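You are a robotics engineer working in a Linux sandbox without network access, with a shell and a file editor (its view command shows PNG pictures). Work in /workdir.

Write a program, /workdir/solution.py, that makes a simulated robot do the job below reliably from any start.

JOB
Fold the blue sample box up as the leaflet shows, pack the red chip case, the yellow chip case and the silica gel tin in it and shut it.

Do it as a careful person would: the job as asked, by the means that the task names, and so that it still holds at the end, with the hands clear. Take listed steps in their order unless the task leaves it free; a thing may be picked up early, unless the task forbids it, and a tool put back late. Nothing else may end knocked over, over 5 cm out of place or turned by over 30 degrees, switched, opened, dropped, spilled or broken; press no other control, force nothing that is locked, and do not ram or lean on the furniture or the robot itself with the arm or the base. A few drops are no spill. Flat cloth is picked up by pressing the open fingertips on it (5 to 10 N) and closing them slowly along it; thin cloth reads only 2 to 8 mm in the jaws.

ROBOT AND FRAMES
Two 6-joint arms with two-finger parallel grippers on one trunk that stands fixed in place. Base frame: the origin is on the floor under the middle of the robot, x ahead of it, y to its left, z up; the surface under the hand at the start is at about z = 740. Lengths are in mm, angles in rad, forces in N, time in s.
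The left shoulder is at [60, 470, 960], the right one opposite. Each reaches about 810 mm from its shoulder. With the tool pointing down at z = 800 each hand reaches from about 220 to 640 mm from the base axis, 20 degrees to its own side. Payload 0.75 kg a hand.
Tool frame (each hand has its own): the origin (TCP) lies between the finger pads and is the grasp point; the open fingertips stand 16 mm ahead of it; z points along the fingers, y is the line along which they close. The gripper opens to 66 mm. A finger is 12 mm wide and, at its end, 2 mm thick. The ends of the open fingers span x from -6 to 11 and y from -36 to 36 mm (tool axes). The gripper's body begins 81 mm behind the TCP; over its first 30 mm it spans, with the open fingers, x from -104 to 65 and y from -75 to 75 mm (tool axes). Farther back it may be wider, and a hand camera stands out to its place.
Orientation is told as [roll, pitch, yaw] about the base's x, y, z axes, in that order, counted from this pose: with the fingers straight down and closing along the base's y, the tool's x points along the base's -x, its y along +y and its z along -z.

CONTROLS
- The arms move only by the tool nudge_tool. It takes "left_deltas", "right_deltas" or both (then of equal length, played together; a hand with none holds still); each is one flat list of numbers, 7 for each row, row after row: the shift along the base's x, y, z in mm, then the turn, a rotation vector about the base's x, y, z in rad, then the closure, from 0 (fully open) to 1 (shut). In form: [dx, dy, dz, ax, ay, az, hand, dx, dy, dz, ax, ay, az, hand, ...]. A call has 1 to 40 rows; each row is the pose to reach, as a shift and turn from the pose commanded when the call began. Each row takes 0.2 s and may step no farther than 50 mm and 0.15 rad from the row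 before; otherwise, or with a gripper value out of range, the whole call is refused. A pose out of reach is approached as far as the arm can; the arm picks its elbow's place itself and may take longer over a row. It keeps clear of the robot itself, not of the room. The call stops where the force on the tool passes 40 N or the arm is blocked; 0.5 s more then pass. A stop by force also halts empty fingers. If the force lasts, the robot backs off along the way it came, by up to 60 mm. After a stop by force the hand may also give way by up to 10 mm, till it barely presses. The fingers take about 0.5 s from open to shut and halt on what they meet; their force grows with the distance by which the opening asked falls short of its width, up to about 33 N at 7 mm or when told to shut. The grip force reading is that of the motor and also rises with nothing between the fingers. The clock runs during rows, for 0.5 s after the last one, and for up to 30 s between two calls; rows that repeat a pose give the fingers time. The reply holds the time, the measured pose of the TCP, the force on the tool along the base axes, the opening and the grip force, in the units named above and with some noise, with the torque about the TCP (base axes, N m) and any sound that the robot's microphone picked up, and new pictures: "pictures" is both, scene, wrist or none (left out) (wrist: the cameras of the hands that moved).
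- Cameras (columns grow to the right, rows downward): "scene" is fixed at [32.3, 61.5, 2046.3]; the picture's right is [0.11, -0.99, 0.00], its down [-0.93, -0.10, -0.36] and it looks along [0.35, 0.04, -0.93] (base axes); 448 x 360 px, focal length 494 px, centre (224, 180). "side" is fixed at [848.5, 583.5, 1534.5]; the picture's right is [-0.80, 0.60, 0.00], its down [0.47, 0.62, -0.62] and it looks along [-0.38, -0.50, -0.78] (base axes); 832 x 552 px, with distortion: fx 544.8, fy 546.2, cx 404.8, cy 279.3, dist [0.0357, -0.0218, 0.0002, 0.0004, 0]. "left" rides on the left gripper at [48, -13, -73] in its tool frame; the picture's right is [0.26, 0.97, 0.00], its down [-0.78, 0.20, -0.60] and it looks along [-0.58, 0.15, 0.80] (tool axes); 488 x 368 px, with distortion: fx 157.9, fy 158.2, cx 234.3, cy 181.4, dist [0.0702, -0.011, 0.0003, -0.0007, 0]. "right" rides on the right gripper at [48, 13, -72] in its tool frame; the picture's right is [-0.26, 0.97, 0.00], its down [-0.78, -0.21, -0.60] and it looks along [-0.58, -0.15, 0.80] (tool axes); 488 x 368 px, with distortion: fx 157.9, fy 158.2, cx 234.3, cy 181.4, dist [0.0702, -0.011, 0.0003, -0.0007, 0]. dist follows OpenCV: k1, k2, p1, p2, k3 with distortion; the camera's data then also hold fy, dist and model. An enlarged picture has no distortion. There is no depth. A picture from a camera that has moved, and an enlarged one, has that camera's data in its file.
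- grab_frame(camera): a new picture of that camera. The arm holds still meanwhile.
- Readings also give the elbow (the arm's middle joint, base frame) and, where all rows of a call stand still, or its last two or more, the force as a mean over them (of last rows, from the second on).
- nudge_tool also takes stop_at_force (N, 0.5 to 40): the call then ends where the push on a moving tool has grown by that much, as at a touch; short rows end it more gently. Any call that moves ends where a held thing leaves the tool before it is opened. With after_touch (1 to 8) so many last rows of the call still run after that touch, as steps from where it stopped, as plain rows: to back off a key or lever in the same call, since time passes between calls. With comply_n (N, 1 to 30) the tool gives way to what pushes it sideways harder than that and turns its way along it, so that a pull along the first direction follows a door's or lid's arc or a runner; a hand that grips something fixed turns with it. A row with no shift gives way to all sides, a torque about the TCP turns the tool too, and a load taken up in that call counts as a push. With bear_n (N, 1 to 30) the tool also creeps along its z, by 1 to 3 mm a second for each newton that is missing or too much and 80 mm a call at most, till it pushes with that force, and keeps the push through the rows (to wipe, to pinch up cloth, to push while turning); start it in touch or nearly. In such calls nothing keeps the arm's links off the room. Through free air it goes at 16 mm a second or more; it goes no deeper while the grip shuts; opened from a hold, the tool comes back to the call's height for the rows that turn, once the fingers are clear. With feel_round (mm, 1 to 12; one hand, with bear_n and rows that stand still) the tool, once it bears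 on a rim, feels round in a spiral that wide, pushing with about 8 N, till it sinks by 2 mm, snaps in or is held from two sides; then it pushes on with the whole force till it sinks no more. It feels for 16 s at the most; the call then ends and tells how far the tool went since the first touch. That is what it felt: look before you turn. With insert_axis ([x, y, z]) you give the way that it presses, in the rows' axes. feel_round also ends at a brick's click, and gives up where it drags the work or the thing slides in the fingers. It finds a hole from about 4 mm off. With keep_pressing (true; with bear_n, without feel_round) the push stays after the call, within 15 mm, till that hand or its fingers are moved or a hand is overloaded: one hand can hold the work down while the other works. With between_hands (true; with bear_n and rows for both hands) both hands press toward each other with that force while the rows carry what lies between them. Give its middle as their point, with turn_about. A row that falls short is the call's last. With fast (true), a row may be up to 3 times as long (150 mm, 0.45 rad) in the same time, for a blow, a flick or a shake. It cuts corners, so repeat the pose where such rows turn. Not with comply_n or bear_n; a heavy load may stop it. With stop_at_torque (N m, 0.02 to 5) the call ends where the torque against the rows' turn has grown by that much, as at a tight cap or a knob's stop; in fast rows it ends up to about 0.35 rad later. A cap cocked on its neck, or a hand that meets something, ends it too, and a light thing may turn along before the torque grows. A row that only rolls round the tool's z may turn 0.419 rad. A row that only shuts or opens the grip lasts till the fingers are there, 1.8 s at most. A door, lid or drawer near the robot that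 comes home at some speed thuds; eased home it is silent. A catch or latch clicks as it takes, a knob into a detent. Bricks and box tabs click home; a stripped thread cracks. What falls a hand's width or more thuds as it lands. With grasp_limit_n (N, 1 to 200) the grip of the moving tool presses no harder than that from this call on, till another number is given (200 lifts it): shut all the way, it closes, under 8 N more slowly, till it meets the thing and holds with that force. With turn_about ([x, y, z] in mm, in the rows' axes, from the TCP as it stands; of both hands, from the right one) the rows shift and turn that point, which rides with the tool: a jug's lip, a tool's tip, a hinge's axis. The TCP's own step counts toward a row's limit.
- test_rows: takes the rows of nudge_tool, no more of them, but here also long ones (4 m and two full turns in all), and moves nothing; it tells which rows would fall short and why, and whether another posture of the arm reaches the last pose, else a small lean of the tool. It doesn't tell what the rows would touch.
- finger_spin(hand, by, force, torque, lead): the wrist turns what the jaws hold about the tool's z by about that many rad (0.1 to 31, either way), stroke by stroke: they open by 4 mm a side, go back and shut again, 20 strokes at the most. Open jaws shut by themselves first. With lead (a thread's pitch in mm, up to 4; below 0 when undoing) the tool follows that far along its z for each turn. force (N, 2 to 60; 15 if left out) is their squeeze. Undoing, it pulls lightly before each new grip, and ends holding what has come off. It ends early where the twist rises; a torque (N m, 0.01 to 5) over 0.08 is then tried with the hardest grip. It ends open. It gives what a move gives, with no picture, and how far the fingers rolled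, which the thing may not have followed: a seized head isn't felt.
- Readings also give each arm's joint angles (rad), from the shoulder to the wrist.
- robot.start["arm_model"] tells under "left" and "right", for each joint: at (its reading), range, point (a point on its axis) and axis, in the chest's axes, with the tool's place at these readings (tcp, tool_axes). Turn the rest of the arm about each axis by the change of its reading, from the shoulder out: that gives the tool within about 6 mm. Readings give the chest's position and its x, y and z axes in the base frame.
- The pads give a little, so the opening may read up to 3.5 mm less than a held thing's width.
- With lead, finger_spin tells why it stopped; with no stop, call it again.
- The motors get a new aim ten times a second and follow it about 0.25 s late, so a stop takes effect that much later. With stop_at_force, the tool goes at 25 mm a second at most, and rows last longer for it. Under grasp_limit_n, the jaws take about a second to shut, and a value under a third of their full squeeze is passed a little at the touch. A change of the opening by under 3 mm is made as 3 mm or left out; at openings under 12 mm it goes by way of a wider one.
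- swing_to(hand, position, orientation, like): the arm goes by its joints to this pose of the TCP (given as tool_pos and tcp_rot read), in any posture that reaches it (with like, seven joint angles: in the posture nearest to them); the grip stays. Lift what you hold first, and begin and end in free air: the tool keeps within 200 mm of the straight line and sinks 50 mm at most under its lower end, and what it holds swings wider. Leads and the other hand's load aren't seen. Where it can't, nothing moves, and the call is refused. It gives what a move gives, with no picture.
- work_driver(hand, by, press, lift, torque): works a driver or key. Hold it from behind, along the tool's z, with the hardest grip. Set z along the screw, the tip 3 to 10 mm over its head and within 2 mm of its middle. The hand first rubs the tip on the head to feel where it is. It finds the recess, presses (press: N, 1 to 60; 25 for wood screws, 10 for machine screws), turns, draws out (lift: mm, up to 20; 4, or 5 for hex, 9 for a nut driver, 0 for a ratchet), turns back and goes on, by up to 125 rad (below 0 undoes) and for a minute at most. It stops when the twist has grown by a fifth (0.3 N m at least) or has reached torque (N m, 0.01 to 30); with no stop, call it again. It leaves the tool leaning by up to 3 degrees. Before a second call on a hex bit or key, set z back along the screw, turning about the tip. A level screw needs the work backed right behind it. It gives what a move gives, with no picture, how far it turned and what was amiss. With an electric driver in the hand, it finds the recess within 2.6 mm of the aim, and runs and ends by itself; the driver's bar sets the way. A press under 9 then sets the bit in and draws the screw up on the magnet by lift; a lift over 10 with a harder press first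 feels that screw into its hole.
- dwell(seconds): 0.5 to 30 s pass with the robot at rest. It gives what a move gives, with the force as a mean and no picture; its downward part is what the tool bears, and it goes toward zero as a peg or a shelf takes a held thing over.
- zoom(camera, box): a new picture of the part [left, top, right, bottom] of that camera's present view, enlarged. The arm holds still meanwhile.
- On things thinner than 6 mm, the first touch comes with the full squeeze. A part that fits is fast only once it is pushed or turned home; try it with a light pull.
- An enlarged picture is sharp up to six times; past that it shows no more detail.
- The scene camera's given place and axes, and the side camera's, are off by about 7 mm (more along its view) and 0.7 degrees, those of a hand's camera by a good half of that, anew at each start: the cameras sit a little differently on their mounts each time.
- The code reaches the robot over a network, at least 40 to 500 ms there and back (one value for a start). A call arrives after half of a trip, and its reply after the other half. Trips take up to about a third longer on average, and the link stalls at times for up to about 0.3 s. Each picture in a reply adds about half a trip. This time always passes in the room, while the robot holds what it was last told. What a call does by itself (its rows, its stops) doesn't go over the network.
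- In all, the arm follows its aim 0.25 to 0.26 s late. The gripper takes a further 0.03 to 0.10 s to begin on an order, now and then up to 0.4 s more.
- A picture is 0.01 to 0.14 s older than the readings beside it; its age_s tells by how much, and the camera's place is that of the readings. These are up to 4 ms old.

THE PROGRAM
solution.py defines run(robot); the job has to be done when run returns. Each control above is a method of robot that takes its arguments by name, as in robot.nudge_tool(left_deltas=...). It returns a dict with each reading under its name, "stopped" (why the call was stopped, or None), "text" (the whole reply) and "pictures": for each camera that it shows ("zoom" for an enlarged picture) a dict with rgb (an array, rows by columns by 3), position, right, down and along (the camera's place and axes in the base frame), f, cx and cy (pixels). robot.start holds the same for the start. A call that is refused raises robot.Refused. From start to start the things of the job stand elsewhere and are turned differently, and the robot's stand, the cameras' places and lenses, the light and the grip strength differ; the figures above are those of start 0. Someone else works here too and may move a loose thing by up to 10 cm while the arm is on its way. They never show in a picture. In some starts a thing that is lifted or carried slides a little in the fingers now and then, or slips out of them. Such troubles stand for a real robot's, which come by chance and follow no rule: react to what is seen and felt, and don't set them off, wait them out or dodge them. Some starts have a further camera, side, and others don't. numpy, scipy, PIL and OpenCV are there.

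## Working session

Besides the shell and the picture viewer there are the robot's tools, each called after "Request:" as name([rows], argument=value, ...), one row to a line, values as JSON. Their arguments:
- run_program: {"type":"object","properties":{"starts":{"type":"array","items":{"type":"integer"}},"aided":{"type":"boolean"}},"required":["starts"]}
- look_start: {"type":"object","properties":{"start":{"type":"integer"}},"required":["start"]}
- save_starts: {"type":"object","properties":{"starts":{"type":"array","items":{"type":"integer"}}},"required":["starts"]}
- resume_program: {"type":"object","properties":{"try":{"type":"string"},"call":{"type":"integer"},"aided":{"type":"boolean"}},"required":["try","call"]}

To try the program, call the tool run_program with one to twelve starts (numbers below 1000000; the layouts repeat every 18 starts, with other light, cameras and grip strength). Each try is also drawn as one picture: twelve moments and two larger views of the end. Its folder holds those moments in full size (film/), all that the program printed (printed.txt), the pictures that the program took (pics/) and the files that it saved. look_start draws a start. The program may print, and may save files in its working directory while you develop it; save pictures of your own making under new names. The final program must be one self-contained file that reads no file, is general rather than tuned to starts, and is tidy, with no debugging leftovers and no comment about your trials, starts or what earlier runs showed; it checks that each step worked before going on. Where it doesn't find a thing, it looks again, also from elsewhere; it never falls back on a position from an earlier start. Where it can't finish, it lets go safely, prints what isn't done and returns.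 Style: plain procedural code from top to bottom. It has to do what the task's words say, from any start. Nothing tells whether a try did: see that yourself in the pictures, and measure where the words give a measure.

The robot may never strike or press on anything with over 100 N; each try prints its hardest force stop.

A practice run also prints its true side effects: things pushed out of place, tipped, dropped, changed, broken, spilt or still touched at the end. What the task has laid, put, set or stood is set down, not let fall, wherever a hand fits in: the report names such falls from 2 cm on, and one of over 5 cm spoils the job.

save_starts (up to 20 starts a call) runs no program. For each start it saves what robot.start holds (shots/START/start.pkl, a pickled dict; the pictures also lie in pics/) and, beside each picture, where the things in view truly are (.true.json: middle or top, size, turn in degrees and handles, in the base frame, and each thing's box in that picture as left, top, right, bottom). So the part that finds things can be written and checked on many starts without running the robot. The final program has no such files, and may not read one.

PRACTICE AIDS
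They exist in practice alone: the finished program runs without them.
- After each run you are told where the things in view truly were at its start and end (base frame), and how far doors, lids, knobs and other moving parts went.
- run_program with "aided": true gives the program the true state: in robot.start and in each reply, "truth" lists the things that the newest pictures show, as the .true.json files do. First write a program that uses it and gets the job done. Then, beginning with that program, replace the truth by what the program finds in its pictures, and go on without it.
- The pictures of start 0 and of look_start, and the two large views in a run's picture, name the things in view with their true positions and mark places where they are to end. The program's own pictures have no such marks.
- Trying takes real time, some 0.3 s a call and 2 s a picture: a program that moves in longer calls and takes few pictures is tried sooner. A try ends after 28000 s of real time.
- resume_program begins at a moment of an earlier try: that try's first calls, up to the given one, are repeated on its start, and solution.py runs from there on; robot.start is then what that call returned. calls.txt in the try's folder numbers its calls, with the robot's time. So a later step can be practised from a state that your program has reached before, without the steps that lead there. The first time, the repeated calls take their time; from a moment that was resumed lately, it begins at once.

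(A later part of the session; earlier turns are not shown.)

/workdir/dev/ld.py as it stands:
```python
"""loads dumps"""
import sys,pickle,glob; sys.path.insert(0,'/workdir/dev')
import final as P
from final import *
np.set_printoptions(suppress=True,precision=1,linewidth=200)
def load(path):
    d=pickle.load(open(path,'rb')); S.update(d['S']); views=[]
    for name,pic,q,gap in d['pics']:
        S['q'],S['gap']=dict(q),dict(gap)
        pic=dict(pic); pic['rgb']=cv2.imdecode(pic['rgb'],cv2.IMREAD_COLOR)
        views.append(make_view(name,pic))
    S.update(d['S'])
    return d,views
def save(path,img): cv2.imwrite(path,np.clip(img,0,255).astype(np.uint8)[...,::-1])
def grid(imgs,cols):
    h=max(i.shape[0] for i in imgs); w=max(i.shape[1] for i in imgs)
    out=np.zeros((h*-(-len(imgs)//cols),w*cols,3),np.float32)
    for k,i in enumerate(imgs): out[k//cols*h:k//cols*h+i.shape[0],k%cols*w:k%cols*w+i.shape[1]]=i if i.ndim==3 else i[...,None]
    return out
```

```bash
cd /workdir && cat src/p5.py
```

```text
# ---------------------------------------------------------------- holding and carrying the box

SIDES_STATION = (386, 6, -40)
FRONT_STATION = (412, 8, -4)
LID_STATION = (295, 0, -90)
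SHUT_STATION = (400, -20, -15)
BACK_CREASE = (0, 86.6, CARD / 2)


def above(p, R, gap, height=160):
    """A way point over p, reached through free air."""
    return to([p[0], p[1], max(p[2], TABLE + height)], R, gap, step=40, free=True)


def rise(hand, height=110):
    p = tip_now(hand)[0]
    return [to(p, step=4), to([p[0], p[1], max(p[2], TABLE + height)], step=20)]


def hold(u, v, R, gap=44, force=20, z=4):
    """Both fingertips come down on the card and hold it to the table."""
    return [above(B(u, v, z), R, gap), to(B(u, v, z + 40), step=25), to(B(u, v, z + 9), step=12), to(B(u, v, z), push=-force * UP, step=4)]


def pad_pose(crease, out, along, reach, lean, flip):
    """A panel between the pads: the hand comes over its free edge, leaning along the crease, to reach mm from it."""
    c, n = cos_sin(lean)
    return crease + reach * out, tool(n * along - c * out, flip * along)


def side_pose(s, fold, v, depth, lean, flip, z=CARD / 2):
    c, n = cos_sin(fold)
    return pad_pose(B(s * 81.5, v, z), D(s * c, 0, n), D(0, 1, 0), 51.2 - depth, lean, flip)


def take_card(poses):
    """Each hand goes on to its pose and shuts on the card there."""
    move({h: [to(*pose, step=9), to(*pose, gap=0)] for h, pose in poses.items()}, rest=3, grasp_limit_n=200)
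    require(all(0.8 < S["gap"][h] < 8 for h in poses), "the card is not between the pads")


def take_side(hand, s, *grip):
    """Takes a standing side from above; gives the hand's pose on it for a depth of the grip."""
    v, lean, flip = grip
    fold = folds("side")[int(s > 0)]
    p, R = side_pose(s, fold, v, -35, lean, flip)
    move({hand: [above(p, R, 40, 125), to(p, step=25)]})
    take_card({hand: side_pose(s, fold, v, 28, lean, flip)})
    return lambda depth=28: side_pose(s, 90, v, depth, lean, flip)


def leave(pose, gap=36):
    """Opens the pads and draws them off the card."""
    return [to(*pose(), step=5), to(*pose(), gap=gap), to(*pose(-40), step=14)]


def carry(goal):
    """Slides the box to the goal, held by whichever side and hand leave the most room."""
    way, near = way_to(goal, 5), rim_points(S["box"])

    def room(hand, s, v, lean, flip):
        lay()
        margins = [ease(hand, *side_pose(s, 90, v, 28, lean, flip), near)]
        for place, depth in [(way[0], -40), *((place, 28) for place in way[1:]), (way[-1], -40)]:
            lay(place)
            margins.append(ease(hand, *side_pose(s, 90, v, depth, lean, flip)))
        return min(margins) - 0.2 * abs(v - 10) - 0.2 * abs(lean)
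    hand, s, *grip = max(product(HANDS, (-1, 1), (-20, 10, 40), (-45, -25, 0, 25, 45), (-1, 1)), key=lambda option: room(*option))
    lay()
    pose, route = take_side(hand, s, *grip), []
    for place in way:
        lay(place, 4)
        route.append(to(*pose(), step=15))
    move({hand: route})
    S["box"][:3] = goal
    lay()
    move({hand: leave(pose)})


def bring(place):
    """Sees to it that the box stands at this station."""
    goal = station(*place)
    for _ in range(3):
        if np.linalg.norm(goal[:2] - S["box"][:2]) < 20 and abs(wrap(goal[2] - S["box"][2])) < rad(6):
            return lay()
        carry(goal)
        look()
    raise Trouble("the box does not follow the hand")


# ---------------------------------------------------------------- the sides

def pinch_poses():
    return (B(0, 110, 4), A(-90, 35, 180)), (B(2, -72, 4), A(90, 30, 0))


def drag_within_reach():
    """Slides a blank that one hand cannot reach to the middle of the table, under the fingertips of the other."""
    for _ in range(3):
        lay()
        if min(ease(h, *pose) for h, pose in zip(roles(), pinch_poses())) > 5:
            return
        way = way_to(station(*FRONT_STATION), 4)

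        def room(hand, heading, roll):
            margins = []
            for place in way:
                lay(place)
                margins.append(ease(hand, B(0, 60, 4), A(heading, 25, roll)))
            return min(margins)
        hand, heading, roll = max(product(HANDS, range(0, 360, 30), (0, 180)), key=lambda option: room(*option))
        lay()
        route = hold(0, 60, A(heading, 25, roll), OPEN, 10)
        for place in way:
            lay(place)
            route.append(to(B(0, 60, 4), A(heading, 25, roll), push=-10 * UP, step=10))
        move({hand: route + [to(B(0, 60, 4)), to(B(0, 60, 40), step=10)]})
        move({hand: withdraw(hand)})
        survey()
    raise Trouble("the flat box stays out of reach")


def lift_blank():
    """Picks the flat blank up by the strip between its two slots, and carries it to the station for the sides."""
    lid_hand, front_hand = roles()
    (_, holding), (_, pinching) = pinch_poses()
    move({lid_hand: hold(0, 110, holding, 30),
          front_hand: hold(2, -69, pinching, OPEN, 10, 5) + [to(B(2, -76, 4), push=D(0, -3, -12), step=1)]})
    move({front_hand: [to(B(2, -75, 3), push=-12 * UP, step=1), to(B(2, -75, 3), gap=40, push=-12 * UP)]}, rest=4, grasp_limit_n=14)
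    require(48 < S["gap"][front_hand] < 57, "the fingertips missed the slots")
    move({lid_hand: rise(lid_hand) + withdraw(lid_hand)[1:]})
    move({front_hand: [to(B(2, -75, 3), step=4), to(B(2, -75, 26), step=8)]})
    S["box"][:3] = station(*SIDES_STATION)
    lay()
    move({front_hand: [to(B(0, -75, 30), A(90, 27, 0), step=9)]})
    require(S["gap"][front_hand] > 48, "the blank slipped out of the fingers")


def crease_sides():
    """Each hand takes a side of the lifted blank; they lay its floor on the table and fold the sides up."""
    lid_hand, front_hand = roles()
    drag_within_reach()
    lift_blank()

    def near(fold, z, depth=25):
        return side_pose(-1, fold, 0, depth, -40, -1, z)

    def far(fold, z, depth=25):
        return side_pose(1, fold, 0, depth, 30, -1, z)
    lay(None, 80, 14, 10, (0, -75, 0))
    move({front_hand: [to(B(0, -75, 0), A(90, 38, 0), step=8)],
          lid_hand: [to(*near(5, 30, -45), 40, free=True), to(*near(5, 1, -15), step=15)]})
    take_card({lid_hand: near(5, 1)})
    move({front_hand: [to(B(0, -75, 0), gap=60), to(B(0, -90, 50), step=15), to(B(80, -150, 100), step=30)]})
    lay(None, 85)
    move({lid_hand: [to(*near(5, 1), step=8)], front_hand: [to(*far(25, 0, -70), OPEN, free=True), to(*far(25, -50, -25), step=15)]})
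    take_card({front_hand: far(25, -50)})
    lay()
    hands = ((lid_hand, near), (front_hand, far))
    move({h: [to(*pose(fold, z)) for fold, z in ((30, 45), (40, 35), (50, 25), (60, 12), (70, 4), (82, 3), (95, 3))] for h, pose in hands})
    expect(side=50)
    move({h: [to(*pose(fold, 2)) for fold in (85, 75, 65)] + leave(lambda depth=25: pose(58, 2, depth)) for h, pose in hands})


def press_sides():
    """Both sides are pushed in far enough to spring back upright."""
    bring(SIDES_STATION)
    hands = list(zip(roles(), (-1, 1), (A(-36, 45, -90), A(144, 42, 90))))

    def at(s, fold, force=0, **options):
        c, n = cos_sin(fold)
        return to(B(s * (81.5 + 42 * c + 3 * n), 0, CARD / 2 + 42 * n - 3 * c), push=force * D(-s * n, 0, c), **options)
    move({h: [above(B(s * 150, 0, 0), R, 0), to(B(s * 150, 0, 70), step=25), to(B(s * 140, 0, 22), step=15)] for h, s, R in hands})
    stroke = [(40, 0), (50, 0), (60, 1), (70, 2), (80, 2), (90, 3), (100, 3), (110, 3), (120, 3.5), (130, 3.5), (140, 7)]
    hardest = 27 if folds("side").min() > 70 else 23
    move({h: [at(s, fold, force, step=8) for fold, force in stroke] for h, s, _ in hands}, rest=2)
    expect(side=88, front_ear=-13, back_ear=-13)
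    for fold, force in ((146, 16), (149, hardest)):
        move({h: [at(s, fold, force, step=0.6)] for h, s, _ in hands}, rest=2)
    move({h: [at(s, fold, force, step=12) for fold, force in ((140, 4), (125, 2), (110, 1), (95, 0), (80, 0), (70, 0))]
          + [to(B(s * 130, 0, 90), step=20)] for h, s, _ in hands})


# ---------------------------------------------------------------- the ears and the front wall

def ear_pose(s, e, fold, away=0):
    """The flank of the shut fingers bears on the ear of side s at end e, folded so."""
    R = tool(D(0.2 * s + 0.1, -0.35 * e, -1), D(0, -e, 0))
    c, n = cos_sin(fold)
    out, normal, z = D(-s * n, e * c, 0), D(s * c, e * n, 0), 26
    tips = block((-5.5, 5.5), (-2, 2), (0,)) @ R.T
    edges = block((-27.5, 27.5), (-23, 23), (-61,)) @ R.T - tips
    tops = tips + edges * ((47 - z - tips[:, 2]) / edges[:, 2])[:, None]
    return (B(81.5 * s, 83.2 * e, z) + (42 - tops.mean(0) @ out) * out
            + (CARD / 2 + away - (np.vstack([tips, tops]) @ normal).min()) * normal), R


def fold_ears(name, e, pusher, holder):
    """Sweeps the ears at one end in, far past square, while the other hand keeps their side upright."""
    bring(FRONT_STATION)
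    for s, now in zip((-1, 1), folds(name)):
        if now < 78:
            pose, first = take_side(holder, s, -30 * e, 35 * e, -e), min(now - 19, 40)
            p, R = ear_pose(s, e, first, 8)
            move({holder: [to(*pose(), push=D(2 * s, 0, -6))], pusher: [above(p, R, 0, 120), to(p + 40 * UP, step=25), to(p, step=15)]})
            move({pusher: [to(*ear_pose(s, e, fold), step=8) for fold in np.linspace(first + 10, 164, 16)]}, rest=2)
            S["box"][named(name)[int(s > 0)]] = rad(88)
            move({pusher: [to(*ear_pose(s, e, fold, 3), step=15) for fold in np.linspace(164, 65, 6)]
                  + [to(ear_pose(s, e, 65, 3)[0] + D(0, 40 * e, 90), step=20)]})
            move({holder: leave(pose)})


def fold_front_ears():
    fold_ears("front_ear", -1, *roles()[::-1])


def fold_back_ears():
    fold_ears("back_ear", 1, *roles())


def front_point(fold, r):
    c, n = cos_sin(fold)
    return -86.6 - r * c, CARD / 2 + r * n


def one_tip(finger, v, z, tilt, gap, **options):
    """The leading (1) or the trailing (-1) fingertip of the hand at the front wall goes here."""
    c, n = cos_sin(tilt)
    return to(B(28, v, z) - finger * gap / 2 * D(0, c, n), A(94, tilt, 90), gap, **options)


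def hold_floor():
    return hold(-24, 24, A(-80, 28, 180), 36)


def crease_front():
    """One hand lifts the front end on to a finger of the other, which then raises the wall."""
    bring(FRONT_STATION)
    lid_hand, front_hand = roles()
    pose = take_side(lid_hand, -1, -20, -25, 1)
    ready, under = one_tip(-1, -240, 10, 55, OPEN, step=20), one_tip(-1, -170, 9, 55, OPEN, step=10)
    lay(None, 0, 5, 0, (0, 342, 0))
    move({lid_hand: [to(*pose(), step=6)], front_hand: [above(ready["p"], ready["R"], OPEN, 130), ready]})
    move({front_hand: [under]})
    lay(None, 8)
    move({lid_hand: leave(pose)})
    lay()
    move({lid_hand: rise(lid_hand, 130)[1:] + hold_floor()})
    path = ((12, 88), (25, 88), (40, 84), (55, 78), (70, 74))
    move({front_hand: [one_tip(-1, *front_point(fold, r), 55, OPEN, step=7) for fold, r in path]})
    expect(front=34)
    move({front_hand: [one_tip(-1, *front_point(fold, r), 55, OPEN, step=14) for fold, r in path[3:0:-1]] + [one_tip(-1, -230, 25, 55, OPEN)]})
    move({lid_hand: rise(lid_hand)})


def roll_front():
    """Rolls the wall's top and the inner wall over the ears, squeezes them together and slides the tabs home."""
    bring(FRONT_STATION)
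    lid_hand, front_hand = roles()
    start = one_tip(1, -205, 25, 42, 0, step=20)
    move({lid_hand: hold_floor(), front_hand: [above(start["p"], start["R"], 0, 130), start]})
    move({front_hand: [one_tip(1, *front_point(fold, r), tilt, 0, step=8) for fold, r, tilt in ((15, 98, 42), (28, 91, 42), (42, 83, 40), (55, 76, 35))]
          + [one_tip(1, -112, 72, 25, 0, step=6), one_tip(1, -100, 70, 12, 0, step=6), one_tip(1, -100, 70, 5, 36)]})
    expect(front=90, top=80, inner=100)
    move({front_hand: [one_tip(1, v, z, 5, 36, push=force * D(0, *cos_sin(-slope)), step=3) for v, z, force, slope in
                       ((-90, 70, 5, 0), (-83, 69.5, 10, 20), (-75, 66, 15, 50), (-70.5, 60, 17, 75), (-69, 53, 18, 95))]})
    move({front_hand: [one_tip(1, v, z, tilt, gap, push=-force * UP, step=6) for v, z, tilt, gap, force in
                       ((-55, 50, 5, 60, 4), (-48, 40, 5, OPEN, 4), (-48, 8, 0, OPEN, 3))]})
    move({front_hand: [to(B(28, -78, 8), gap=34, step=6), to(B(28, -83, 8), gap=0, step=4)]}, rest=4, grasp_limit_n=200)
    S["clicked"] = False
    for squeeze in (8, 14, 8):
        if not S["clicked"]:
            move({front_hand: [to(B(28, -83, 10), gap=16), to(B(28, -83, 20), step=5)]})
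            move({front_hand: [to(B(28, -83, 20), gap=0)]}, rest=5, grasp_limit_n=squeeze)
            move({front_hand: [to(B(28, -83, 18), push=-10 * UP, step=2), to(B(28, -83, 12), push=-(10 + 0.8 * squeeze) * UP, step=1)]}, rest=2)
    move({front_hand: [to(B(28, -83, 16), gap=36), to(B(28, -83, 110), step=15)]})
    move({lid_hand: rise(lid_hand)})


# ---------------------------------------------------------------- the back wall and the lid

def crease_back():
    """Stands the tray up over its back wall, which stays on the table, and sets it down again."""
    bring(FRONT_STATION)
    lid_hand, front_hand = roles()
    pose = take_side(lid_hand, -1, 42, 25, 1)

    def pitched(pitch, z=0, **options):
        lay(None, z, pitch, 0, BACK_CREASE)
        return to(*pose(), **options)

    def under(pitch):
        lay(None, 0, pitch, 0, BACK_CREASE)
        return B(-10, -65, -3 - 23 * np.tan(rad(max(62 - pitch, 0))))
    ready = [above(B(-10, -150, 0), A(95, 45, 90), 0, 130), to(B(-10, -135, 40), step=25), to(B(-10, -110, 10), step=15)]
    move({lid_hand: [pitched(21, 5, step=5)], front_hand: ready})
    move({front_hand: [to(under(21) + 4 * UP, step=10)]})
    expect(back=24)
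    pitches = (30, 40, 50, 60, 70, 80, 92)
    move({lid_hand: [pitched(p, push=-7 * UP, step=20) for p in pitches], front_hand: [to(under(p), step=30) for p in pitches]})
    pitches = (80, 65, 50)
    move({lid_hand: [pitched(p, step=15) for p in pitches], front_hand: [to(under(p) + D(0, -1.5, -1) * (80 - p), step=40) for p in pitches]})
    lay()
    move({front_hand: [to(B(60, -170, 130), step=40)]})
    move({lid_hand: [pitched(p, 1, step=15) for p in (35, 15, 0)] + leave(pose)})


def lid_slope(share):
    """How steeply a point of the lid, this share of the way from its crease, stands over the back crease."""
    return folds("back")[0] + share * folds("lid")[0]


def crease_flap():
    """While one hand holds the tray, the other takes the flap and folds it over the lid."""
    bring(FRONT_STATION)
    lid_hand, front_hand = roles()
    pose, slope = take_side(front_hand, 1, 10, 25, -1), lid_slope(0.76)

    def flap(back, fold, depth=24):
        lay(None, 0, -back, 0, BACK_CREASE)
        return pad_pose(B(-10, 300.4, CARD / 2), D(0, *cos_sin(fold)), D(1, 0, 0), 41.6 - depth, 15, -1)
    now = folds("flap")[0] + 0.24 * folds("lid")[0]
    p, R = flap(slope, now, -35)
    move({lid_hand: [above(p, R, OPEN, 230), to(p, step=25)]})
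    take_card({lid_hand: flap(slope, now)})
    expect(flap=52)
    move({lid_hand: [to(*flap(back, fold), step=20) for back, fold in ((38, 25), (32, 50), (26, 75), (20, 105)) if fold > now]})
    move({lid_hand: [to(*flap(back, fold), step=20) for back, fold in ((28, 85), (36, 68))] + leave(lambda depth=24: flap(slope, 56, depth))})
    lay()
    move({front_hand: leave(pose)})


def crease_wings():
    """Each hand takes a wing and folds it up."""
    bring(LID_STATION)
    hands, slope = list(zip(roles(), (-1, 1), folds("wing"))), lid_slope(0.64)
    lay(None, 0, -slope, 0, BACK_CREASE)

    def wing(s, fold, depth=22):
        c, n = cos_sin(fold)
        return pad_pose(B(s * 77, 230, CARD / 2), D(s * c, 0, n), D(0, 1, 0), 43.1 - depth, 22 - slope, -1)
    move({h: [above(*wing(s, now + 18, -45), 50), to(*wing(s, now + 18, -25), step=20)] for h, s, now in hands})
    take_card({h: wing(s, now + 18) for h, s, now in hands})
    expect(wing=52)
    pairs = ((30, 30), (45, 45), (60, 52), (80, 50), (102, 48), (80, 52), (62, 62), (52, 80), (48, 102))
    move({h: [to(*wing(s, pair[s > 0]), step=20) for pair in pairs] for h, s, _ in hands})
    move({h: [to(*wing(s, 58), step=20)] + leave(lambda depth=22: wing(s, 58, depth)) for h, s, _ in hands})


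def press_wings():
    """One hand holds the lid flat while the other presses a wing down on it, so that it springs back square."""
    bring(LID_STATION)
    slope = lid_slope(0.5)

    def on_lid(share, off=4):
        c, n = cos_sin(slope * share)
        return B(0, 86.6 + 103 * c, off + 103 * n)
    for pusher, holder, s, now in zip(roles(), roles()[::-1], (-1, 1), folds("wing")):
        def at(fold, force=0, r=31, **options):
            c, n = cos_sin(fold)
            return to(B(s * (77 + r * c + 3 * n), 218, CARD / 2 + r * n - 3 * c), push=force * D(-s * n, 0, c), **options)
        if now < 86:
            move({holder: [above(on_lid(1), A(90 - 20 * s, 28, 180), 54), to(on_lid(1, 18), step=15)]
                  + [to(on_lid(share), step=10) for share in (1, 0.6, 0.3, 0)] + [to(on_lid(0), push=-25 * UP)],
                  pusher: [above(B(s * 170, 218, 0), A(90 + 75 * s, 42, 90 * s), 0, 130)]})
            S["box"][named("wing")[int(s > 0)]] = rad(93)
            move({pusher: [at(25, r=70, step=20), at(25, r=42, step=12)] + [at(fold, force, step=8) for fold, force in
                  ((35, 0), (50, 1), (70, 3), (90, 5), (115, 6), (135, 6), (150, 6), (170, 7))]}, rest=2)
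            move({pusher: [at(fold, force, step=12) for fold, force in ((150, 4), (125, 2), (100, 0), (70, 0))] + [at(65, r=100, step=20)]})
            move({holder: [to(on_lid(share), step=12) for share in (0, 0.4, 0.8)] + [to(on_lid(1, 70), step=20), to(B(-s * 130, 200, 160))]})


def straddle(fold, force=0, stop=0, **options):
    """One fingertip bears on the lid, shut so far, and the other on the back wall behind it."""
    c, n = cos_sin(fold)
    upper, lower = np.array([86.6 - 42 * n + 1.5 * c, 52.3 + 42 * c + 1.5 * n]), np.array([89.0, 37])
    span = upper - lower
    return to(B(0, *(upper + lower) / 2), A(-82, np.degrees(np.arctan2(span[1], -span[0])), -90), np.linalg.norm(span),
              push=D(0, -force * c - stop, -force * n), **options)


def on_flap(lid, flap, force=0, off=0, **options):
    """The fingertips bear on the flap's face, with the lid shut and the flap folded so far."""
    (c, n), (fc, fn) = cos_sin(lid), cos_sin(lid + flap)
    off += CARD / 2 + 5.5 * abs(np.sin(rad(lid + flap - 135)))
    return to(B(0, 86.6 - 163 * n - 28 * fn + off * fc, 52.3 + 163 * c + 28 * fc + off * fn), A(90, 45, 180),
              push=force * D(0, n, -c), **options)


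def shut_lid():
    """One hand raises the back wall and lowers the lid; the other holds the box, tucks the flap in and presses the lid home."""
    bring(SHUT_STATION)
    lid_hand, front_hand = roles()
    flap = folds("flap")[0]
    move({front_hand: hold(0, -83, A(90, 42, 180), 56, z=54), lid_hand: [above(B(0, 380, 0), A(-82, 84, -90), 0, 190), to(B(0, 350, 84))]})
    move({lid_hand: [to(B(0, 200, 84), step=15), to(B(0, 150, 88), push=D(0, -2, 0), step=10),
                     to(B(0, 150, 65), A(-82, 77, -90), 57, push=D(0, -2, 0), step=6), straddle(16, 2, 2, step=8), straddle(18, 2, 5, step=4)]})
    move({lid_hand: [straddle(fold, 3, 5, step=4) for fold in (24, 34, 42, 50, 60)] + [straddle(60, 3, 1)]})
    move({front_hand: [to(B(0, -83, 56), step=4), to(B(0, -125, 70), step=10), to(B(0, -125, 145), step=15), on_flap(60, flap, off=14, step=10)]})
    expect(back=88, lid=94, flap=86)
    for tuck in (((60, flap, 0), (60, 0.6 * flap + 44, 2), (61, 0.3 * flap + 77, 3), (63, 112, 4)), ((68, 115, 4), (73, 115, 4), (78, 113, 4))):
        move({front_hand: [on_flap(*stage, step=3) for stage in tuck], lid_hand: [straddle(lid, 4, force) for lid, _, force in tuck]})
    move({lid_hand: [straddle(80, 12, 4)]})
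    move({front_hand: [to(B(0, -100, 68), step=5), to(B(0, -95, 110), step=15), to(B(0, -55, 100), step=15)], lid_hand: [straddle(84, 12, 1)]})
    move({front_hand: [to(B(0, -55, 55), step=6), to(B(0, -55, 53), push=-15 * UP)], lid_hand: [straddle(86, 4), straddle(86)]})
    move({lid_hand: [to(B(0, 110, 110), step=12)]})
    move({front_hand: rise(front_hand)})
```

```bash
cd /workdir && cat src/p6.py src/p7.py src/tail.py
```

```text
# ---------------------------------------------------------------- moving the things

BUSY = np.array([(200, -100), (300, -200), (430, -245), (520, -225), (655, 130), (655, 235), (560, 320), (380, 360), (240, 250)])


def on_thing(place, heading, tilt):
    R = attitude(heading, tilt, 0)
    return np.array([place[0], place[1], TABLE + 11.5]) + 5 * R[:, 2], R


def plan_transfer(name, goals):
    """The handiest way to take a thing and lay it at one of the goals: the hand, and its poses here and there."""
    others = [[x, y, TABLE] + block((-25, 0, 25), (-25, 0, 25), (18,)) @ rot_z(yaw).T for other, (x, y, yaw) in S["things"].items() if other != name]
    near = np.vstack([rim_points(S["box"]), S["tall"], *others])

    def best(hand, places, tilt, gap):
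        options = []
        for place in places:
            facing = np.arctan2(place[1] - 470 * SIGN[hand], place[0] - 60)
            room = min(20, 2 * (distance_to_things(place[:2], name) - 52))
            for heading in place[2] + rad(np.arange(0, 360, 15 if name == TIN else 90)):
                if abs(wrap(heading - facing)) < rad(125):
                    pose = on_thing(place, np.degrees(heading), tilt)
                    options.append((min(ease(hand, *pose, near, gap), room) - 2 * abs(wrap(heading - facing)), pose))
        return max(options, key=lambda option: option[0])
    plans = []
    for hand, tilt in product(HANDS, (-10, 0, 10, 20, 30, 40)):
        (here, taking), (there, laying) = best(hand, [S["things"][name]], tilt, OPEN), best(hand, goals(hand), tilt, THINGS[name] + 10)
        plans.append((min(here, there) + 0.2 * max(here, there) - 0.05 * abs(tilt - 10), hand, taking, laying))
    return max(plans, key=lambda plan: plan[0])[1:]


def look_down(hand, route, name, reach):
    """Follows the route and looks for the thing around where it should be."""
    x, y, _ = S["things"][name]
    views = views_of(move({hand: route}, rest=2, pictures="wrist", grasp_limit_n=200))
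    return notice(name, views, np.arange(x - reach, x + reach, 1.5), np.arange(y - reach, y + reach, 1.5))


def pick_up(name, goals):
    """Takes the thing from where a last look shows it; gives the hand and its pose at the goal."""
    hand, (p, R), laying = plan_transfer(name, goals)
    for _ in range(4):
        hover, before, seen_from = p - 75 * R[:, 2], hand, (p, R)
        if not look_down(hand, withdraw(hand)[:1] + [above(hover, R, OPEN), to(hover)], name, 150):
            find_thing(name)
        hand, (p, R), laying = plan_transfer(name, goals)
        if hand != before:
            move({before: withdraw(before)})
        elif np.linalg.norm(p - seen_from[0]) < 20 and np.linalg.norm(turn_of(R @ seen_from[1].T)) < 0.6:
            move({hand: [to(p - 45 * R[:, 2], R, step=15), to(p, step=10)]})
            move({hand: [to(p, gap=0)]}, rest=5, grasp_limit_n=12)
            require(-6 < S["gap"][hand] - THINGS[name] < 3, f"the {name} is not between the pads")
            return hand, laying
    raise Trouble(f"the {name} does not stay where it is seen")


def transfer(name, goals, corner=None):
    """Carries a thing low over the table and the box, if need be round a corner, and lays it down."""
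    hand, (goal, R1) = pick_up(name, goals)
    (start, R0), rim = tip_now(hand), rim_points(S["box"])
    bend = (start + goal) / 2 if corner is None else corner(start)
    way = np.vstack([np.linspace(start, bend, 8), np.linspace(bend, goal, 6)[1:]])
    gaps = np.linalg.norm(way[:, None, :2] - rim[:, :2], axis=2)
    way[:, 2] = np.maximum((rim[:, 2] + 24 - 0.8 * np.maximum(gaps - 50, 0)).max(1), TABLE + 34)
    move({hand: [to(start, step=5)] + [to(p, turn(min(k / 8, 1) * turn_of(R1 @ R0.T)) @ R0, step=20) for k, p in enumerate(way)]})
    require(S["gap"][hand] > THINGS[name] - 8, f"the {name} slipped out of the fingers")
    floor = CARD * (panel_at((goal - B(0, 0, 0)) @ S["frame"][1]) < 99)
    move({hand: [to(goal + (floor + 14) * UP, step=10), to(goal + (floor - 1) * UP, push=-2 * UP, step=4)]})
    S["things"][name] = np.r_[goal[:2], np.arctan2(R1[1, 1], R1[0, 1])]
    p = tip_now(hand)[0]
    move({hand: [to(p + UP, gap=THINGS[name] + 10)]}, rest=3)
    if not look_down(hand, [to(p + 25 * UP, step=10), to(p + 25 * UP - 60 * R1[:, 2], step=20), to(p + 25 * UP - 60 * R1[:, 2], gap=OPEN)], name, 90):
        find_thing(name)


def clearance(places):
    """How far these places lie outside of all that the box and the hands will sweep."""
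    swept = [rim_points(np.r_[place, S["box"][3:]])[:, :2] for place in way_to(station(*SIDES_STATION), 6)]
    hull = cv2.convexHull(np.vstack([BUSY * [1, S["mirror"]], *swept]).astype(np.float32))
    return np.array([-cv2.pointPolygonTest(hull, (float(x), float(y)), True) for x, y in places])


def is_clear(name):
    return clearance([S["things"][name][:2]])[0] > 42


def clear_away(name):
    """Lays a thing aside, on bare table near by, where the folding will not reach it."""
    places = GRID[::4, ::4][(S["bare"][::4, ::4] > 35) & (distance_to_things(GRID[::4, ::4], name) > 85)]
    places = places[clearance(places) > 55]
    require(len(places), "there is no room on the table")

    def goals(hand):
        stretch = np.linalg.norm(places - [60, 470 * SIGN[hand]], axis=1)
        cost = np.linalg.norm(places - S["things"][name][:2], axis=1) + 5 * np.maximum(np.abs(stretch - 440) - 110, 0)
        x, y = places[cost.argmin()]
        return [np.array([x, y, np.arctan2(y - 470 * SIGN[hand], x - 60)])]
    transfer(name, goals)


def is_packed(name):
    u, v, _ = (np.r_[S["things"][name][:2], TABLE] - B(0, 0, 0)) @ S["frame"][1]
    return abs(u) < 52 and -42 < v < 60


def pack(name):
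    """The chip cases go side by side at the front of the tray and the tin behind them, all clear of the wings and the flap."""
    bring(LID_STATION)
    beside_another = any(is_packed(other) for other in THINGS if other != name)
    slots = [(0, 48)] if name == TIN else [(s * u, -15) for s in (-1, 1) for u in ((20, 30, 40) if beside_another else (40,))]

    def beside_tray(p):
        return B(np.clip((p - B(0, 0, 0)) @ D(1, 0, 0), -170, 170), 10, 0)
    transfer(name, lambda hand: [np.r_[B(u, v, 0)[:2], S["box"][2]] for u, v in slots], beside_tray)
# ---------------------------------------------------------------- the job

def begin(robot):
    S.update(robot=robot, things={}, q={}, gap={}, goal={}, aim={}, clicked=False, mirror=1, box=np.zeros(len(PANELS) + 2),
             grip={h: 0.0 for h in HANDS}, push={h: np.zeros(3) for h in HANDS},
             errors={"scene": np.zeros(6), "left": np.zeros(23), "right": np.zeros(23)})
    take(robot.start)
    S["wide"] = make_view("scene", robot.start["pictures"]["scene"])
    for hand in HANDS:
        S["aim"][hand] = read_pose(robot.start, hand)


def let_go():
    """Lowers what is held, opens the fingers and draws them back, whatever they meet on the way."""
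    def lower(hand, p, R):
        low = (np.vstack(BODY[hand]) @ R[2]).min() - TIP @ R[2] + p[2] - TABLE
        held = S["grip"][hand] > 0.3 and S["gap"][hand] > 0.8 and np.abs(R[2, 1]) < 0.5 or 0.8 < S["gap"][hand] < 8
        return [to(p - held * np.clip(min(p[2] - TABLE - 30, low - 12), 0, 200) * UP, step=12)]

    def release(hand, p, R):
        return [to(p, gap=min(S["gap"][hand] + 24, OPEN) if S["gap"][hand] > 0.8 else None), to(p - 45 * R[:, 2], step=10)]
    for stage in (lower, release):
        for hand in HANDS:
            try:
                move({hand: stage(hand, *tip_now(hand))})
            except Trouble as trouble:
                print("While letting go:", trouble)


STEPS = (
    *((f"lay the {name} aside", partial(clear_away, name), (), partial(is_clear, name)) for name in THINGS),
    ("crease the sides", crease_sides, ("side",), lambda: folds("side").min() > 35),
    ("stand the sides up", press_sides, ("side", "front_ear", "back_ear"), lambda: folds("side").min() > 83),
    ("fold the front ears", fold_front_ears, ("front_ear", "side"), lambda: folds("front_ear").min() > 78),
    ("fold the back ears", fold_back_ears, ("back_ear", "side"), lambda: folds("back_ear").min() > 78),
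    ("crease the front wall", crease_front, ("front", "top", "inner"), lambda: folds("front")[0] > 20),
    ("roll the front wall over", roll_front, ("front", "top", "inner"), lambda: S["clicked"] and folds("front")[0] > 80),
    ("crease the back wall", crease_back, ("back",), lambda: lid_slope(0.76) > 14),
    ("fold the flap", crease_flap, ("back", "lid", "flap"), lambda: folds("flap")[0] > 35),
    ("crease the wings", crease_wings, ("back", "wing"), lambda: folds("wing").min() > 35),
    ("stand the wings up", press_wings, ("back", "wing"), lambda: folds("wing").min() > 86),
    *((f"pack the {name}", partial(pack, name), (), partial(is_packed, name)) for name in THINGS),
    ("shut the lid", shut_lid, ("back", "lid", "flap"), lambda: lid_slope(1) > 175))


def accomplish(title, step, loose, done):
    """Works at a step until the pictures show it done."""
    for _ in range(4):
        if done():
            return
        try:
            step()
        except Trouble as trouble:
            print(f"Trying to {title}: {trouble}. Looking again.")
            let_go()
        look(*loose)
    require(done(), f"four tries to {title} failed")


def prepare():
    for hand in HANDS:
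        swing(hand, posture(hand, *aside(hand)))
    survey()
    survey_table()


def run(robot):
    begin(robot)
    left = list(STEPS)
    try:
        prepare()
        while left:
            accomplish(*left[0])
            left.pop(0)
        print("The box is folded, packed and shut.")
    except Trouble as trouble:
        let_go()
        print(f"Gave up: {trouble}. Not done:", ", ".join(step[0] for step in left))


# ================================================================ DEV TAIL
import pickle, time, zlib
np.set_printoptions(suppress=True, precision=1, linewidth=200)
import builtins


def print(*a, loud=False):
    with open("log.txt", "a") as f: builtins.print(*a, file=f)
    if loud or str(a[0]).startswith(("Trying", "Gave", "GAVE", "DONE", "While")): builtins.print(*a)


def tag_of(step):
    f = step[1]
    return f.func.__name__ + "_" + f.args[0][:3] if hasattr(f, "func") else f.__name__


_notice = notice
def notice(name, views, *window):
    found = [spot(view, name, *window) for view in views]
    ok = _notice(name, views, *window)
    t = G["all"].get(name)
    place = max(found, key=lambda f: f[0])[1]
    print(f"  notice {name[:3]}", ok, " ".join(f"{f[0]:.2f}" for f in found), place * [1, 1, 57.3], *((t["centre"], t["yaw"], t["tilt"]) if t else ()))
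    if window or not ok: dump("notice_" + name[:3], window=window)
    return ok
_run, _take, _move, _look, _make_view, _accomplish = run, take, move, look, make_view, accomplish
T_NAMES = {"front": "front wall", "top": "wall top", "inner": "inner wall", "back": "back wall", "lid": "lid", "flap": "lid flap"}
G = {"n": 0, "step": "", "reply": {}, "truth": {}, "looks": 0, "pics": [], "readings": {}}


class Counter:
    def __init__(s, robot): s.r = robot; s.start = robot.start; s.Refused = robot.Refused
    def __getattr__(s, k):
        f = getattr(s.r, k)
        def g(**a): G["n"] += 1; return f(**a)
        return g


def take(reply):
    G["readings"].update({k: v for k, v in reply.items() if k not in ("pictures", "truth", "text")})
    if reply.get("truth"): G["truth"] = {t["name"].replace("blue sample box ", ""): t for t in reply["truth"]}; G.setdefault("all", {}).update(G["truth"])
    if reply.get("heard"): print("     heard", reply["heard"])
    if reply.get("stopped"): print("     STOP", reply["stopped"])
    return _take(reply)


def make_view(name, picture):
    v = _make_view(name, picture)
    G["pics"].append((name, {k: (cv2.imencode(".png", x)[1] if k == "rgb" else x) for k, x in picture.items()}, dict(S["q"]), dict(S["gap"])))
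    return v


def true_box():
    T = G.get("all", {})
    if "blue sample box" not in T: return None
    b, box, names = T["blue sample box"], S["box"].copy(), dict(T_NAMES)
    for s, t in zip("-+", ("left", "right")[::S["mirror"]]):
        names.update({"side" + s: t + " side", "front_ear" + s: t + " front ear", "back_ear" + s: t + " back ear", "wing" + s: t + " lid wing"})
    box[:3] = b["centre"][0], b["centre"][1], rad(b["yaw"])
    for k, n in names.items():
        if n in T: box[2 + PART[k]] = rad(T[n]["now"])
    return box


SHORT = [p[0].replace("front_ear", "fe").replace("back_ear", "be").replace("side", "s").replace("wing", "w").replace("front", "fr").replace("inner", "in") for p in PANELS[1:]]
def show(box):
    tilt = G.get("all", {}).get("blue sample box", {}).get("tilt")
    return f"({box[0]:.0f},{box[1]:.0f},{np.degrees(wrap(box[2])):.0f}){' tilt%d' % tilt if tilt else ''} " + " ".join(f"{n}{a:+.0f}".replace("++", "+ ").replace("-+", "- ") for n, a in zip(SHORT, np.degrees(box[3:])) if abs(a) > 1.5)


def dump(tag, **more):
    G["looks"] += 1
    pickle.dump({"pics": G["pics"], "S": {k: v for k, v in S.items() if k not in ("robot", "wide")}, "truth": true_box(), "things": G.get("all"), **more}, open(f"look_{G['looks']:02d}_{tag}.pkl", "wb"))
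    G["pics"] = []


def move(routes, **options):
    reply = _move(routes, **options)
    if G["step"] in DEV["verbose"] or "all" in DEV["verbose"]:
        if G["all"] and DEV["grab"]: order("grab_frame", camera="scene")
        r, s = G["readings"], f"  c{G['n']} t{G['readings']['time']:.0f}"
        for h in routes:
            g, R = S["goal"][h]; p, Rn = tip_now(h); flat = rot_z(S["box"][2]) * [S["mirror"], 1, 1]
            i = lambda v: "[" + ",".join(str(int(round(x))) for x in v @ flat) + "]"
            s += f" | {h[0]} {i(p - [*S['box'][:2], TABLE])} e{i(p - g)} F{i(np.array(r[h + '_ft_force']))} g{S['gap'][h]}"
        b = true_box()
        if b is not None:
            old = G.get("last", b * 0); G["last"] = b.copy(); c = b.copy(); c[3:] *= np.abs(b - old)[3:] > 0.02
            s += " | " + show(c)
        print(s)
    return reply


def look(*loose):
    guess, G["pics"], t0, verbose = S["box"].copy(), [], time.process_time(), DEV["verbose"]
    DEV["verbose"] = ()
    try:
        _look(*loose); failed = ""
    except Trouble as e:
        failed = "FAILED " + str(e)
        if not DEV["truth"]: dump(G["step"], guess=guess, loose=loose); raise
    finally:
        DEV["verbose"] = verbose
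    b = true_box()
    dump(G["step"], guess=guess, loose=loose)
    if b is None: return print(f" look{G['looks']} t{G['readings']['time']:.0f}", show(S["box"]))
    d = S["box"] - b; d[2] = wrap(d[2])
    print(f" look{G['looks']} t{G['readings']['time']:.0f}", show(b), f"| err {d[0]:.1f},{d[1]:.1f},{np.degrees(d[2]):.1f}", *[f"{n}:{a:+.0f}" for n, a in zip(SHORT, np.degrees(d[3:])) if abs(a) > 3.5], failed, f"cpu{time.process_time() - t0:.0f}")
    if DEV["truth"]:
        S["box"][3:] = b[3:]
        if np.hypot(*d[:2]) > 3 or abs(d[2]) > 0.03: S["box"][:3] = b[:3]
        lay()


def accomplish(title, step, loose, done):
    def once():
        ok = done()
        if not ok and G["tries"] >= DEV["tries"]: raise Trouble("DEV: no more tries")
        G["tries"] += 1
        return ok
    return _accomplish(title, step, loose, once)


def checkpoint(tag):
    pickle.dump({"S": {k: v for k, v in S.items() if k != "robot"}, "G": {k: v for k, v in G.items() if k != "pics"}}, open(f"cp_{tag}.pkl", "wb"))
    print(f"== {tag} call {G['n']}")


def run(robot):
    G["all"] = {}
    names = [tag_of(s) for s in STEPS]
    try:
        if DEV["resume"]:
            d = pickle.load(open(DEV["resume"], "rb")); S.update(d["S"]); G.update(d["G"]); S["robot"] = Counter(robot); take(robot.start)
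            first = names.index(DEV["resume"].split("cp_")[-1][:-4])
        else:
            begin(Counter(robot)); first = 0
            prepare()
            b = true_box(); dump("survey")
            print(" survey", show(S["box"]), "truth", b[:2] if b is not None else "", np.degrees(b[2]) if b is not None else "")
        for step in STEPS[first:]:
            G["step"] = tag_of(step); G["tries"] = 0
            checkpoint(G["step"])
            if G["step"] == DEV["stop"]: return
            accomplish(*step)
        print("DONE")
    except Trouble as trouble:
        print("GAVE UP", trouble)
```

```bash
cd /workdir && cat runs/053_start3/log.txt | head -70; cat /tmp/pin.py; cat tools/build.py
```

```text
  c6 t7 | l [-347,142,171] e[0,1,1] F[1,0,-1] g65.9 | r [-347,-160,169] e[1,-1,-1] F[2,-2,-1] g65.9 | (362,31,-146) 
  c8 t9 | l [-338,81,109] e[-1,0,-1] F[-2,-3,0] g65.9 | r [-338,-97,111] e[-1,1,1] F[0,1,0] g65.9 | (362,31,-146) 
  c10 t14 | l [-367,101,101] e[0,0,1] F[-1,-1,0] g65.9 | r [-367,-119,100] e[1,0,0] F[0,-1,0] g65.9 | (362,31,-146) 
  c12 t19 | l [-407,110,101] e[0,-1,1] F[-1,0,-1] g65.9 | r [-406,-130,99] e[1,-1,-1] F[-1,-1,-1] g65.9 | (362,31,-146) 
  c14 t24 | l [-347,141,89] e[0,0,-1] F[-1,-1,-1] g65.9 | r [-347,-159,91] e[0,0,1] F[0,1,1] g65.9 | (362,31,-146) 
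  c16 t27 | l [-317,130,100] e[0,-2,0] F[-1,-2,0] g65.9 | r [-317,-149,99] e[0,0,-1] F[-1,1,-1] g65.9 | (362,31,-146) 
  c18 t32 | l [-328,142,90] e[-1,0,0] F[-1,0,-1] g65.9 | r [-326,-159,89] e[1,0,-1] F[-1,0,-1] g65.9 | (362,31,-146) 
  c20 t36 | l [-337,142,80] e[0,0,0] F[0,0,-1] g65.9 | r [-336,-159,79] e[1,0,-1] F[0,0,-1] g65.9 | (362,31,-146) 
  c22 t40 | l [-292,349,224] e[-2,-1,-1] F[-2,-1,1] g65.9 | r [-291,-351,224] e[-1,-1,-1] F[0,0,-2] g65.9 | (362,31,-146) 
  c25 t46 | l [29,-110,225] e[-1,-2,0] F[-1,-3,-2] g65.9 | r [-129,125,226] e[-1,0,1] F[-2,1,0] g65.9 | (362,31,-146) 
  c29 t49 | l [114,-301,225] e[0,2,0] F[1,1,-1] g65.9 | r [-278,275,225] e[0,-1,0] F[0,0,0] g65.9 | (362,31,-146) 
  notice red True 0.83 0.62 0.28 0.85 0.66 0.30 0.17 0.85 [ 652.5 -310.    36. ] [647.0, -314.0, 749.0] -55.0 0
  notice yel True 0.55 0.57 0.46 0.72 0.67 0.60 0.47 0.69 [ 475. -375.   63.] [472.0, -381.0, 749.0] 63.0 0
  notice sil True 0.40 0.97 0.83 0.84 0.42 0.93 1.00 1.00 [462.5 310.    0. ] [459.0, 306.0, 748.0] -4.0 0
 survey (366,34,-146)  truth [362.  31.] -146.0
== clear_away_red call 31
== clear_away_yel call 31
  c33 t81 | r [-144,389,80] e[1,0,0] F[2,0,0] g65.9 | (362,31,-146) 
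  notice yel True 0.83 [ 473.5 -375.    63. ] [472.0, -381.0, 749.0] 63.0 0
  c35 t84 | r [-139,400,6] e[1,0,0] F[-1,-1,0] g65.9 | (362,31,-146) 
  c37 t88 | r [-139,400,7] e[1,-1,0] F[1,1,0] g49.6 | (362,31,-146) 
  c39 t93 | r [-94,450,34] e[-1,0,0] F[1,1,-1] g49.6 | (362,31,-146) 
  c41 t95 | r [-94,449,7] e[-1,0,1] F[-3,-1,0] g49.6 | (362,31,-146) 
  c43 t97 | r [-93,450,8] e[1,1,0] F[2,0,0] g59.5 | (362,31,-146) 
  c45 t101 | r [-104,445,91] e[-1,0,0] F[1,1,-1] g65.6 | (362,31,-146) 
  notice yel True 0.89 [ 537.9 -391.4    9. ] [538.0, -395.0, 749.0] 100.0 0
 look4 t105 (362,31,-146)  | err 4.0,3.5,0.1  cpu1
== clear_away_sil call 47
== crease_sides call 47
  c50 t117 | r [-15,111,40] e[0,-2,0] F[0,-1,-1] g65.6 | (368,4,-149) 
  c52 t122 | r [-277,278,225] e[1,2,0] F[3,-1,0] g65.6 | (368,4,-149) 
  c56 t126 | l [37,-67,169] e[-2,0,-1] F[0,0,-1] g65.9 | r [-129,182,169] e[0,0,-1] F[2,0,0] g65.6 | (368,4,-149) 
  c58 t128 | l [-4,-21,111] e[-1,2,1] F[0,1,0] g65.9 | r [-105,128,110] e[-1,2,0] F[-1,0,1] g65.6 | (368,4,-149) 
  c60 t133 | l [33,-23,100] e[0,0,0] F[0,1,0] g65.9 | r [-92,159,100] e[-1,0,0] F[-1,-1,-1] g65.6 | (368,4,-149) 
  c62 t138 | l [70,-9,100] e[-2,-1,0] F[-1,0,0] g65.9 | r [-63,190,100] e[-1,0,0] F[2,0,-1] g65.6 | (368,4,-149) 
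  c64 t142 | l [39,-67,89] e[0,0,-1] F[0,4,0] g65.9 | r [-128,181,90] e[1,-1,0] F[0,0,-2] g65.6 | (368,4,-149) 
  c66 t145 | l [8,-75,100] e[0,1,0] F[-1,0,0] g65.9 | r [-148,156,100] e[1,0,0] F[1,-1,-1] g65.6 | (368,4,-149) 
  c68 t150 | l [21,-80,89] e[-1,-1,-1] F[1,-1,-2] g65.9 | r [-146,170,91] e[0,0,1] F[0,0,0] g65.6 | (368,4,-149) 
  c70 t154 | l [31,-75,80] e[0,-2,0] F[0,-1,-2] g65.9 | r [-139,176,79] e[-1,0,-1] F[-2,1,0] g65.6 | (368,4,-149) 
  c72 t159 | l [115,-304,226] e[1,0,1] F[0,1,0] g65.9 | r [-278,276,225] e[1,0,0] F[3,0,0] g65.6 | (368,4,-149) 
  c76 t172 | r [-4,87,41] e[0,-1,1] F[1,0,-1] g65.6 | (371,-5,-150) 
  c78 t178 | r [-257,265,225] e[0,0,0] F[3,0,0] g65.6 | (371,-5,-150) 
  c82 t182 | l [38,-86,172] e[-2,1,2] F[0,-1,0] g65.9 | r [-114,171,169] e[0,0,-1] F[-3,1,-2] g65.6 | (371,-5,-150) 
  c84 t184 | l [-2,-38,111] e[-2,2,1] F[1,1,0] g65.9 | r [-91,116,110] e[1,1,0] F[0,0,0] g65.6 | (371,-5,-150) 
  c86 t189 | l [37,-45,99] e[1,-3,-1] F[0,-1,0] g65.9 | r [-76,147,101] e[0,0,1] F[-1,0,0] g65.6 | (371,-5,-150) 
  c88 t193 | l [77,-30,100] e[1,0,0] F[0,-1,-1] g65.9 | r [-48,177,99] e[-1,1,-1] F[0,-1,-2] g65.6 | (371,-5,-150) 
  c90 t198 | l [40,-88,90] e[1,-1,0] F[-1,-1,0] g65.9 | r [-114,170,89] e[0,-1,-1] F[3,-1,0] g65.6 | (371,-5,-150) 
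  c92 t201 | l [11,-91,102] e[2,2,2] F[0,1,1] g65.9 | r [-133,148,100] e[2,1,0] F[0,-1,0] g65.6 | (371,-5,-150) 
  c94 t206 | l [23,-98,89] e[1,-1,-1] F[1,1,-1] g65.9 | r [-133,161,90] e[-1,0,0] F[-1,0,0] g65.6 | (371,-5,-150) 
  c96 t210 | l [29,-93,79] e[-2,-1,-1] F[0,1,0] g65.9 | r [-123,166,80] e[-1,0,0] F[-1,0,-1] g65.6 | (371,-5,-150) 
  c98 t215 | l [101,-337,223] e[-1,-1,-2] F[1,1,1] g65.9 | r [-257,266,225] e[0,1,0] F[0,0,0] g65.6 | (371,-5,-150) 
  c102 t228 | r [-4,78,40] e[0,-1,0] F[4,-2,-1] g65.6 | (374,-8,-152) 
  c104 t234 | r [-251,262,224] e[2,0,-1] F[2,0,0] g65.6 | (374,-8,-152) 
  c108 t238 | l [38,-95,168] e[-3,-3,-2] F[0,-3,-2] g65.9 | r [-109,170,169] e[-1,1,-1] F[-1,0,0] g65.6 | (374,-8,-152) 
  c110 t240 | l [4,-42,111] e[2,2,1] F[1,4,-1] g65.9 | r [-85,110,110] e[2,-2,0] F[3,0,0] g65.6 | (374,-8,-152) 
  c112 t245 | l [37,-48,100] e[-1,-1,0] F[0,-1,0] g65.9 | r [-71,144,99] e[0,0,-1] F[1,0,0] g65.6 | (374,-8,-152) 
  c114 t250 | l [77,-37,100] e[0,-1,0] F[0,0,0] g65.9 | r [-41,172,100] e[0,-1,0] F[0,0,0] g65.6 | (374,-8,-152) 
  c116 t254 | l [41,-92,89] e[1,0,-1] F[0,2,0] g65.9 | r [-108,170,90] e[0,1,0] F[0,1,-1] g65.6 | (374,-8,-152) 
  c118 t257 | l [10,-97,100] e[0,1,0] F[0,1,-1] g65.9 | r [-128,146,101] e[1,1,1] F[1,-1,0] g65.6 | (374,-8,-152) 
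  c120 t263 | l [22,-102,90] e[-1,0,0] F[0,0,0] g65.9 | r [-126,159,90] e[0,0,0] F[0,0,0] g65.6 | (374,-8,-152) 
  c122 t267 | l [30,-98,81] e[-1,-1,1] F[-1,-2,0] g65.9 | r [-117,164,80] e[0,0,0] F[0,0,-2] g65.6 | (374,-8,-152) 
  c124 t271 | l [94,-347,224] e[1,-1,-1] F[0,0,-1] g65.9 | r [-251,262,226] e[2,0,1] F[1,1,1] g65.6 | (374,-8,-152) 
Trying to crease the sides: the flat box stays out of reach. Looking again.
  c127 t275 | l [82,-355,226] e[0,0,0] F[1,1,0] g65.9 | (374,-8,-152) 
  c129 t276 | r [-244,264,226] e[0,0,0] F[1,1,1] g65.6 | (374,-8,-152) 
  c131 t279 | l [82,-362,269] e[-1,-1,-1] F[-1,0,-1] g65.9 | (374,-8,-152) 
  c133 t281 | r [-249,269,270] e[0,1,-1] F[0,0,-2] g65.6 | (374,-8,-152) 
 look5 t284 (374,-8,-152)  | err 10.6,7.6,-0.1  cpu1
  c138 t295 | r [-3,75,41] e[1,0,1] F[4,0,-1] g65.6 | (376,-10,-154) 
  c140 t299 | r [-247,262,225] e[0,-3,0] F[2,1,1] g65.6 | (376,-10,-154) 
import sys,json; sys.path.insert(0,'/workdir/dev')
from ld import *
S.update(errors={'scene':np.zeros(6),'left':np.zeros(23),'right':np.zeros(23)})
for n in range(18):
    b={t['name']:t for t in json.load(open(f'/workdir/shots/{n}/pics/000_scene.true.json'))['things']}['blue sample box']
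    box=np.zeros(17); box[:3]=b['centre'][0],b['centre'][1],rad(b['yaw']); S.update(box=box,mirror=1 if np.cos(box[2])>0 else -1); lay()
    l,f=roles()
    print(n,b['centre'][:2],b['yaw'],'hold',[round(ease(l,B(0,110,4),A(-90,t,r))) for t,r in ((35,180),(20,180),(35,0),(20,0))],'pinch',[round(ease(f,B(2,-72,4),A(90,t,0))) for t in (30,20,40)],np.degrees(ideal_joints(l,B(0,110,4)-A(-90,35,180)@TIP,A(-90,35,180))).round())
"""build.py [final] | [resume=path] [verbose=a,b] [stop=step] [truth=0/1]"""
import sys,glob
src=''.join(open(f).read() for f in sorted(glob.glob('/workdir/src/p[0-9].py')))
open('/workdir/dev/final.py','w').write(src)
if 'final' not in sys.argv:
    a=dict(x.split('=') for x in sys.argv[1:])
    DEV={'resume':'/workdir/runs/'+a['resume'] if 'resume' in a else None,'verbose':tuple(a.get('verbose','none').split(',')),'stop':a.get('stop'),'truth':int(a.get('truth',0)),'tries':int(a.get('tries',9)),'grab':int(a.get('grab',1))}
    src+=open('/workdir/src/tail.py').read()+f'\nDEV = {DEV!r}\n'
    if 'extra' in a: src+=open(a['extra']).read()
compile(src,'solution','exec')
open('/workdir/solution.py','w').write(src)
```

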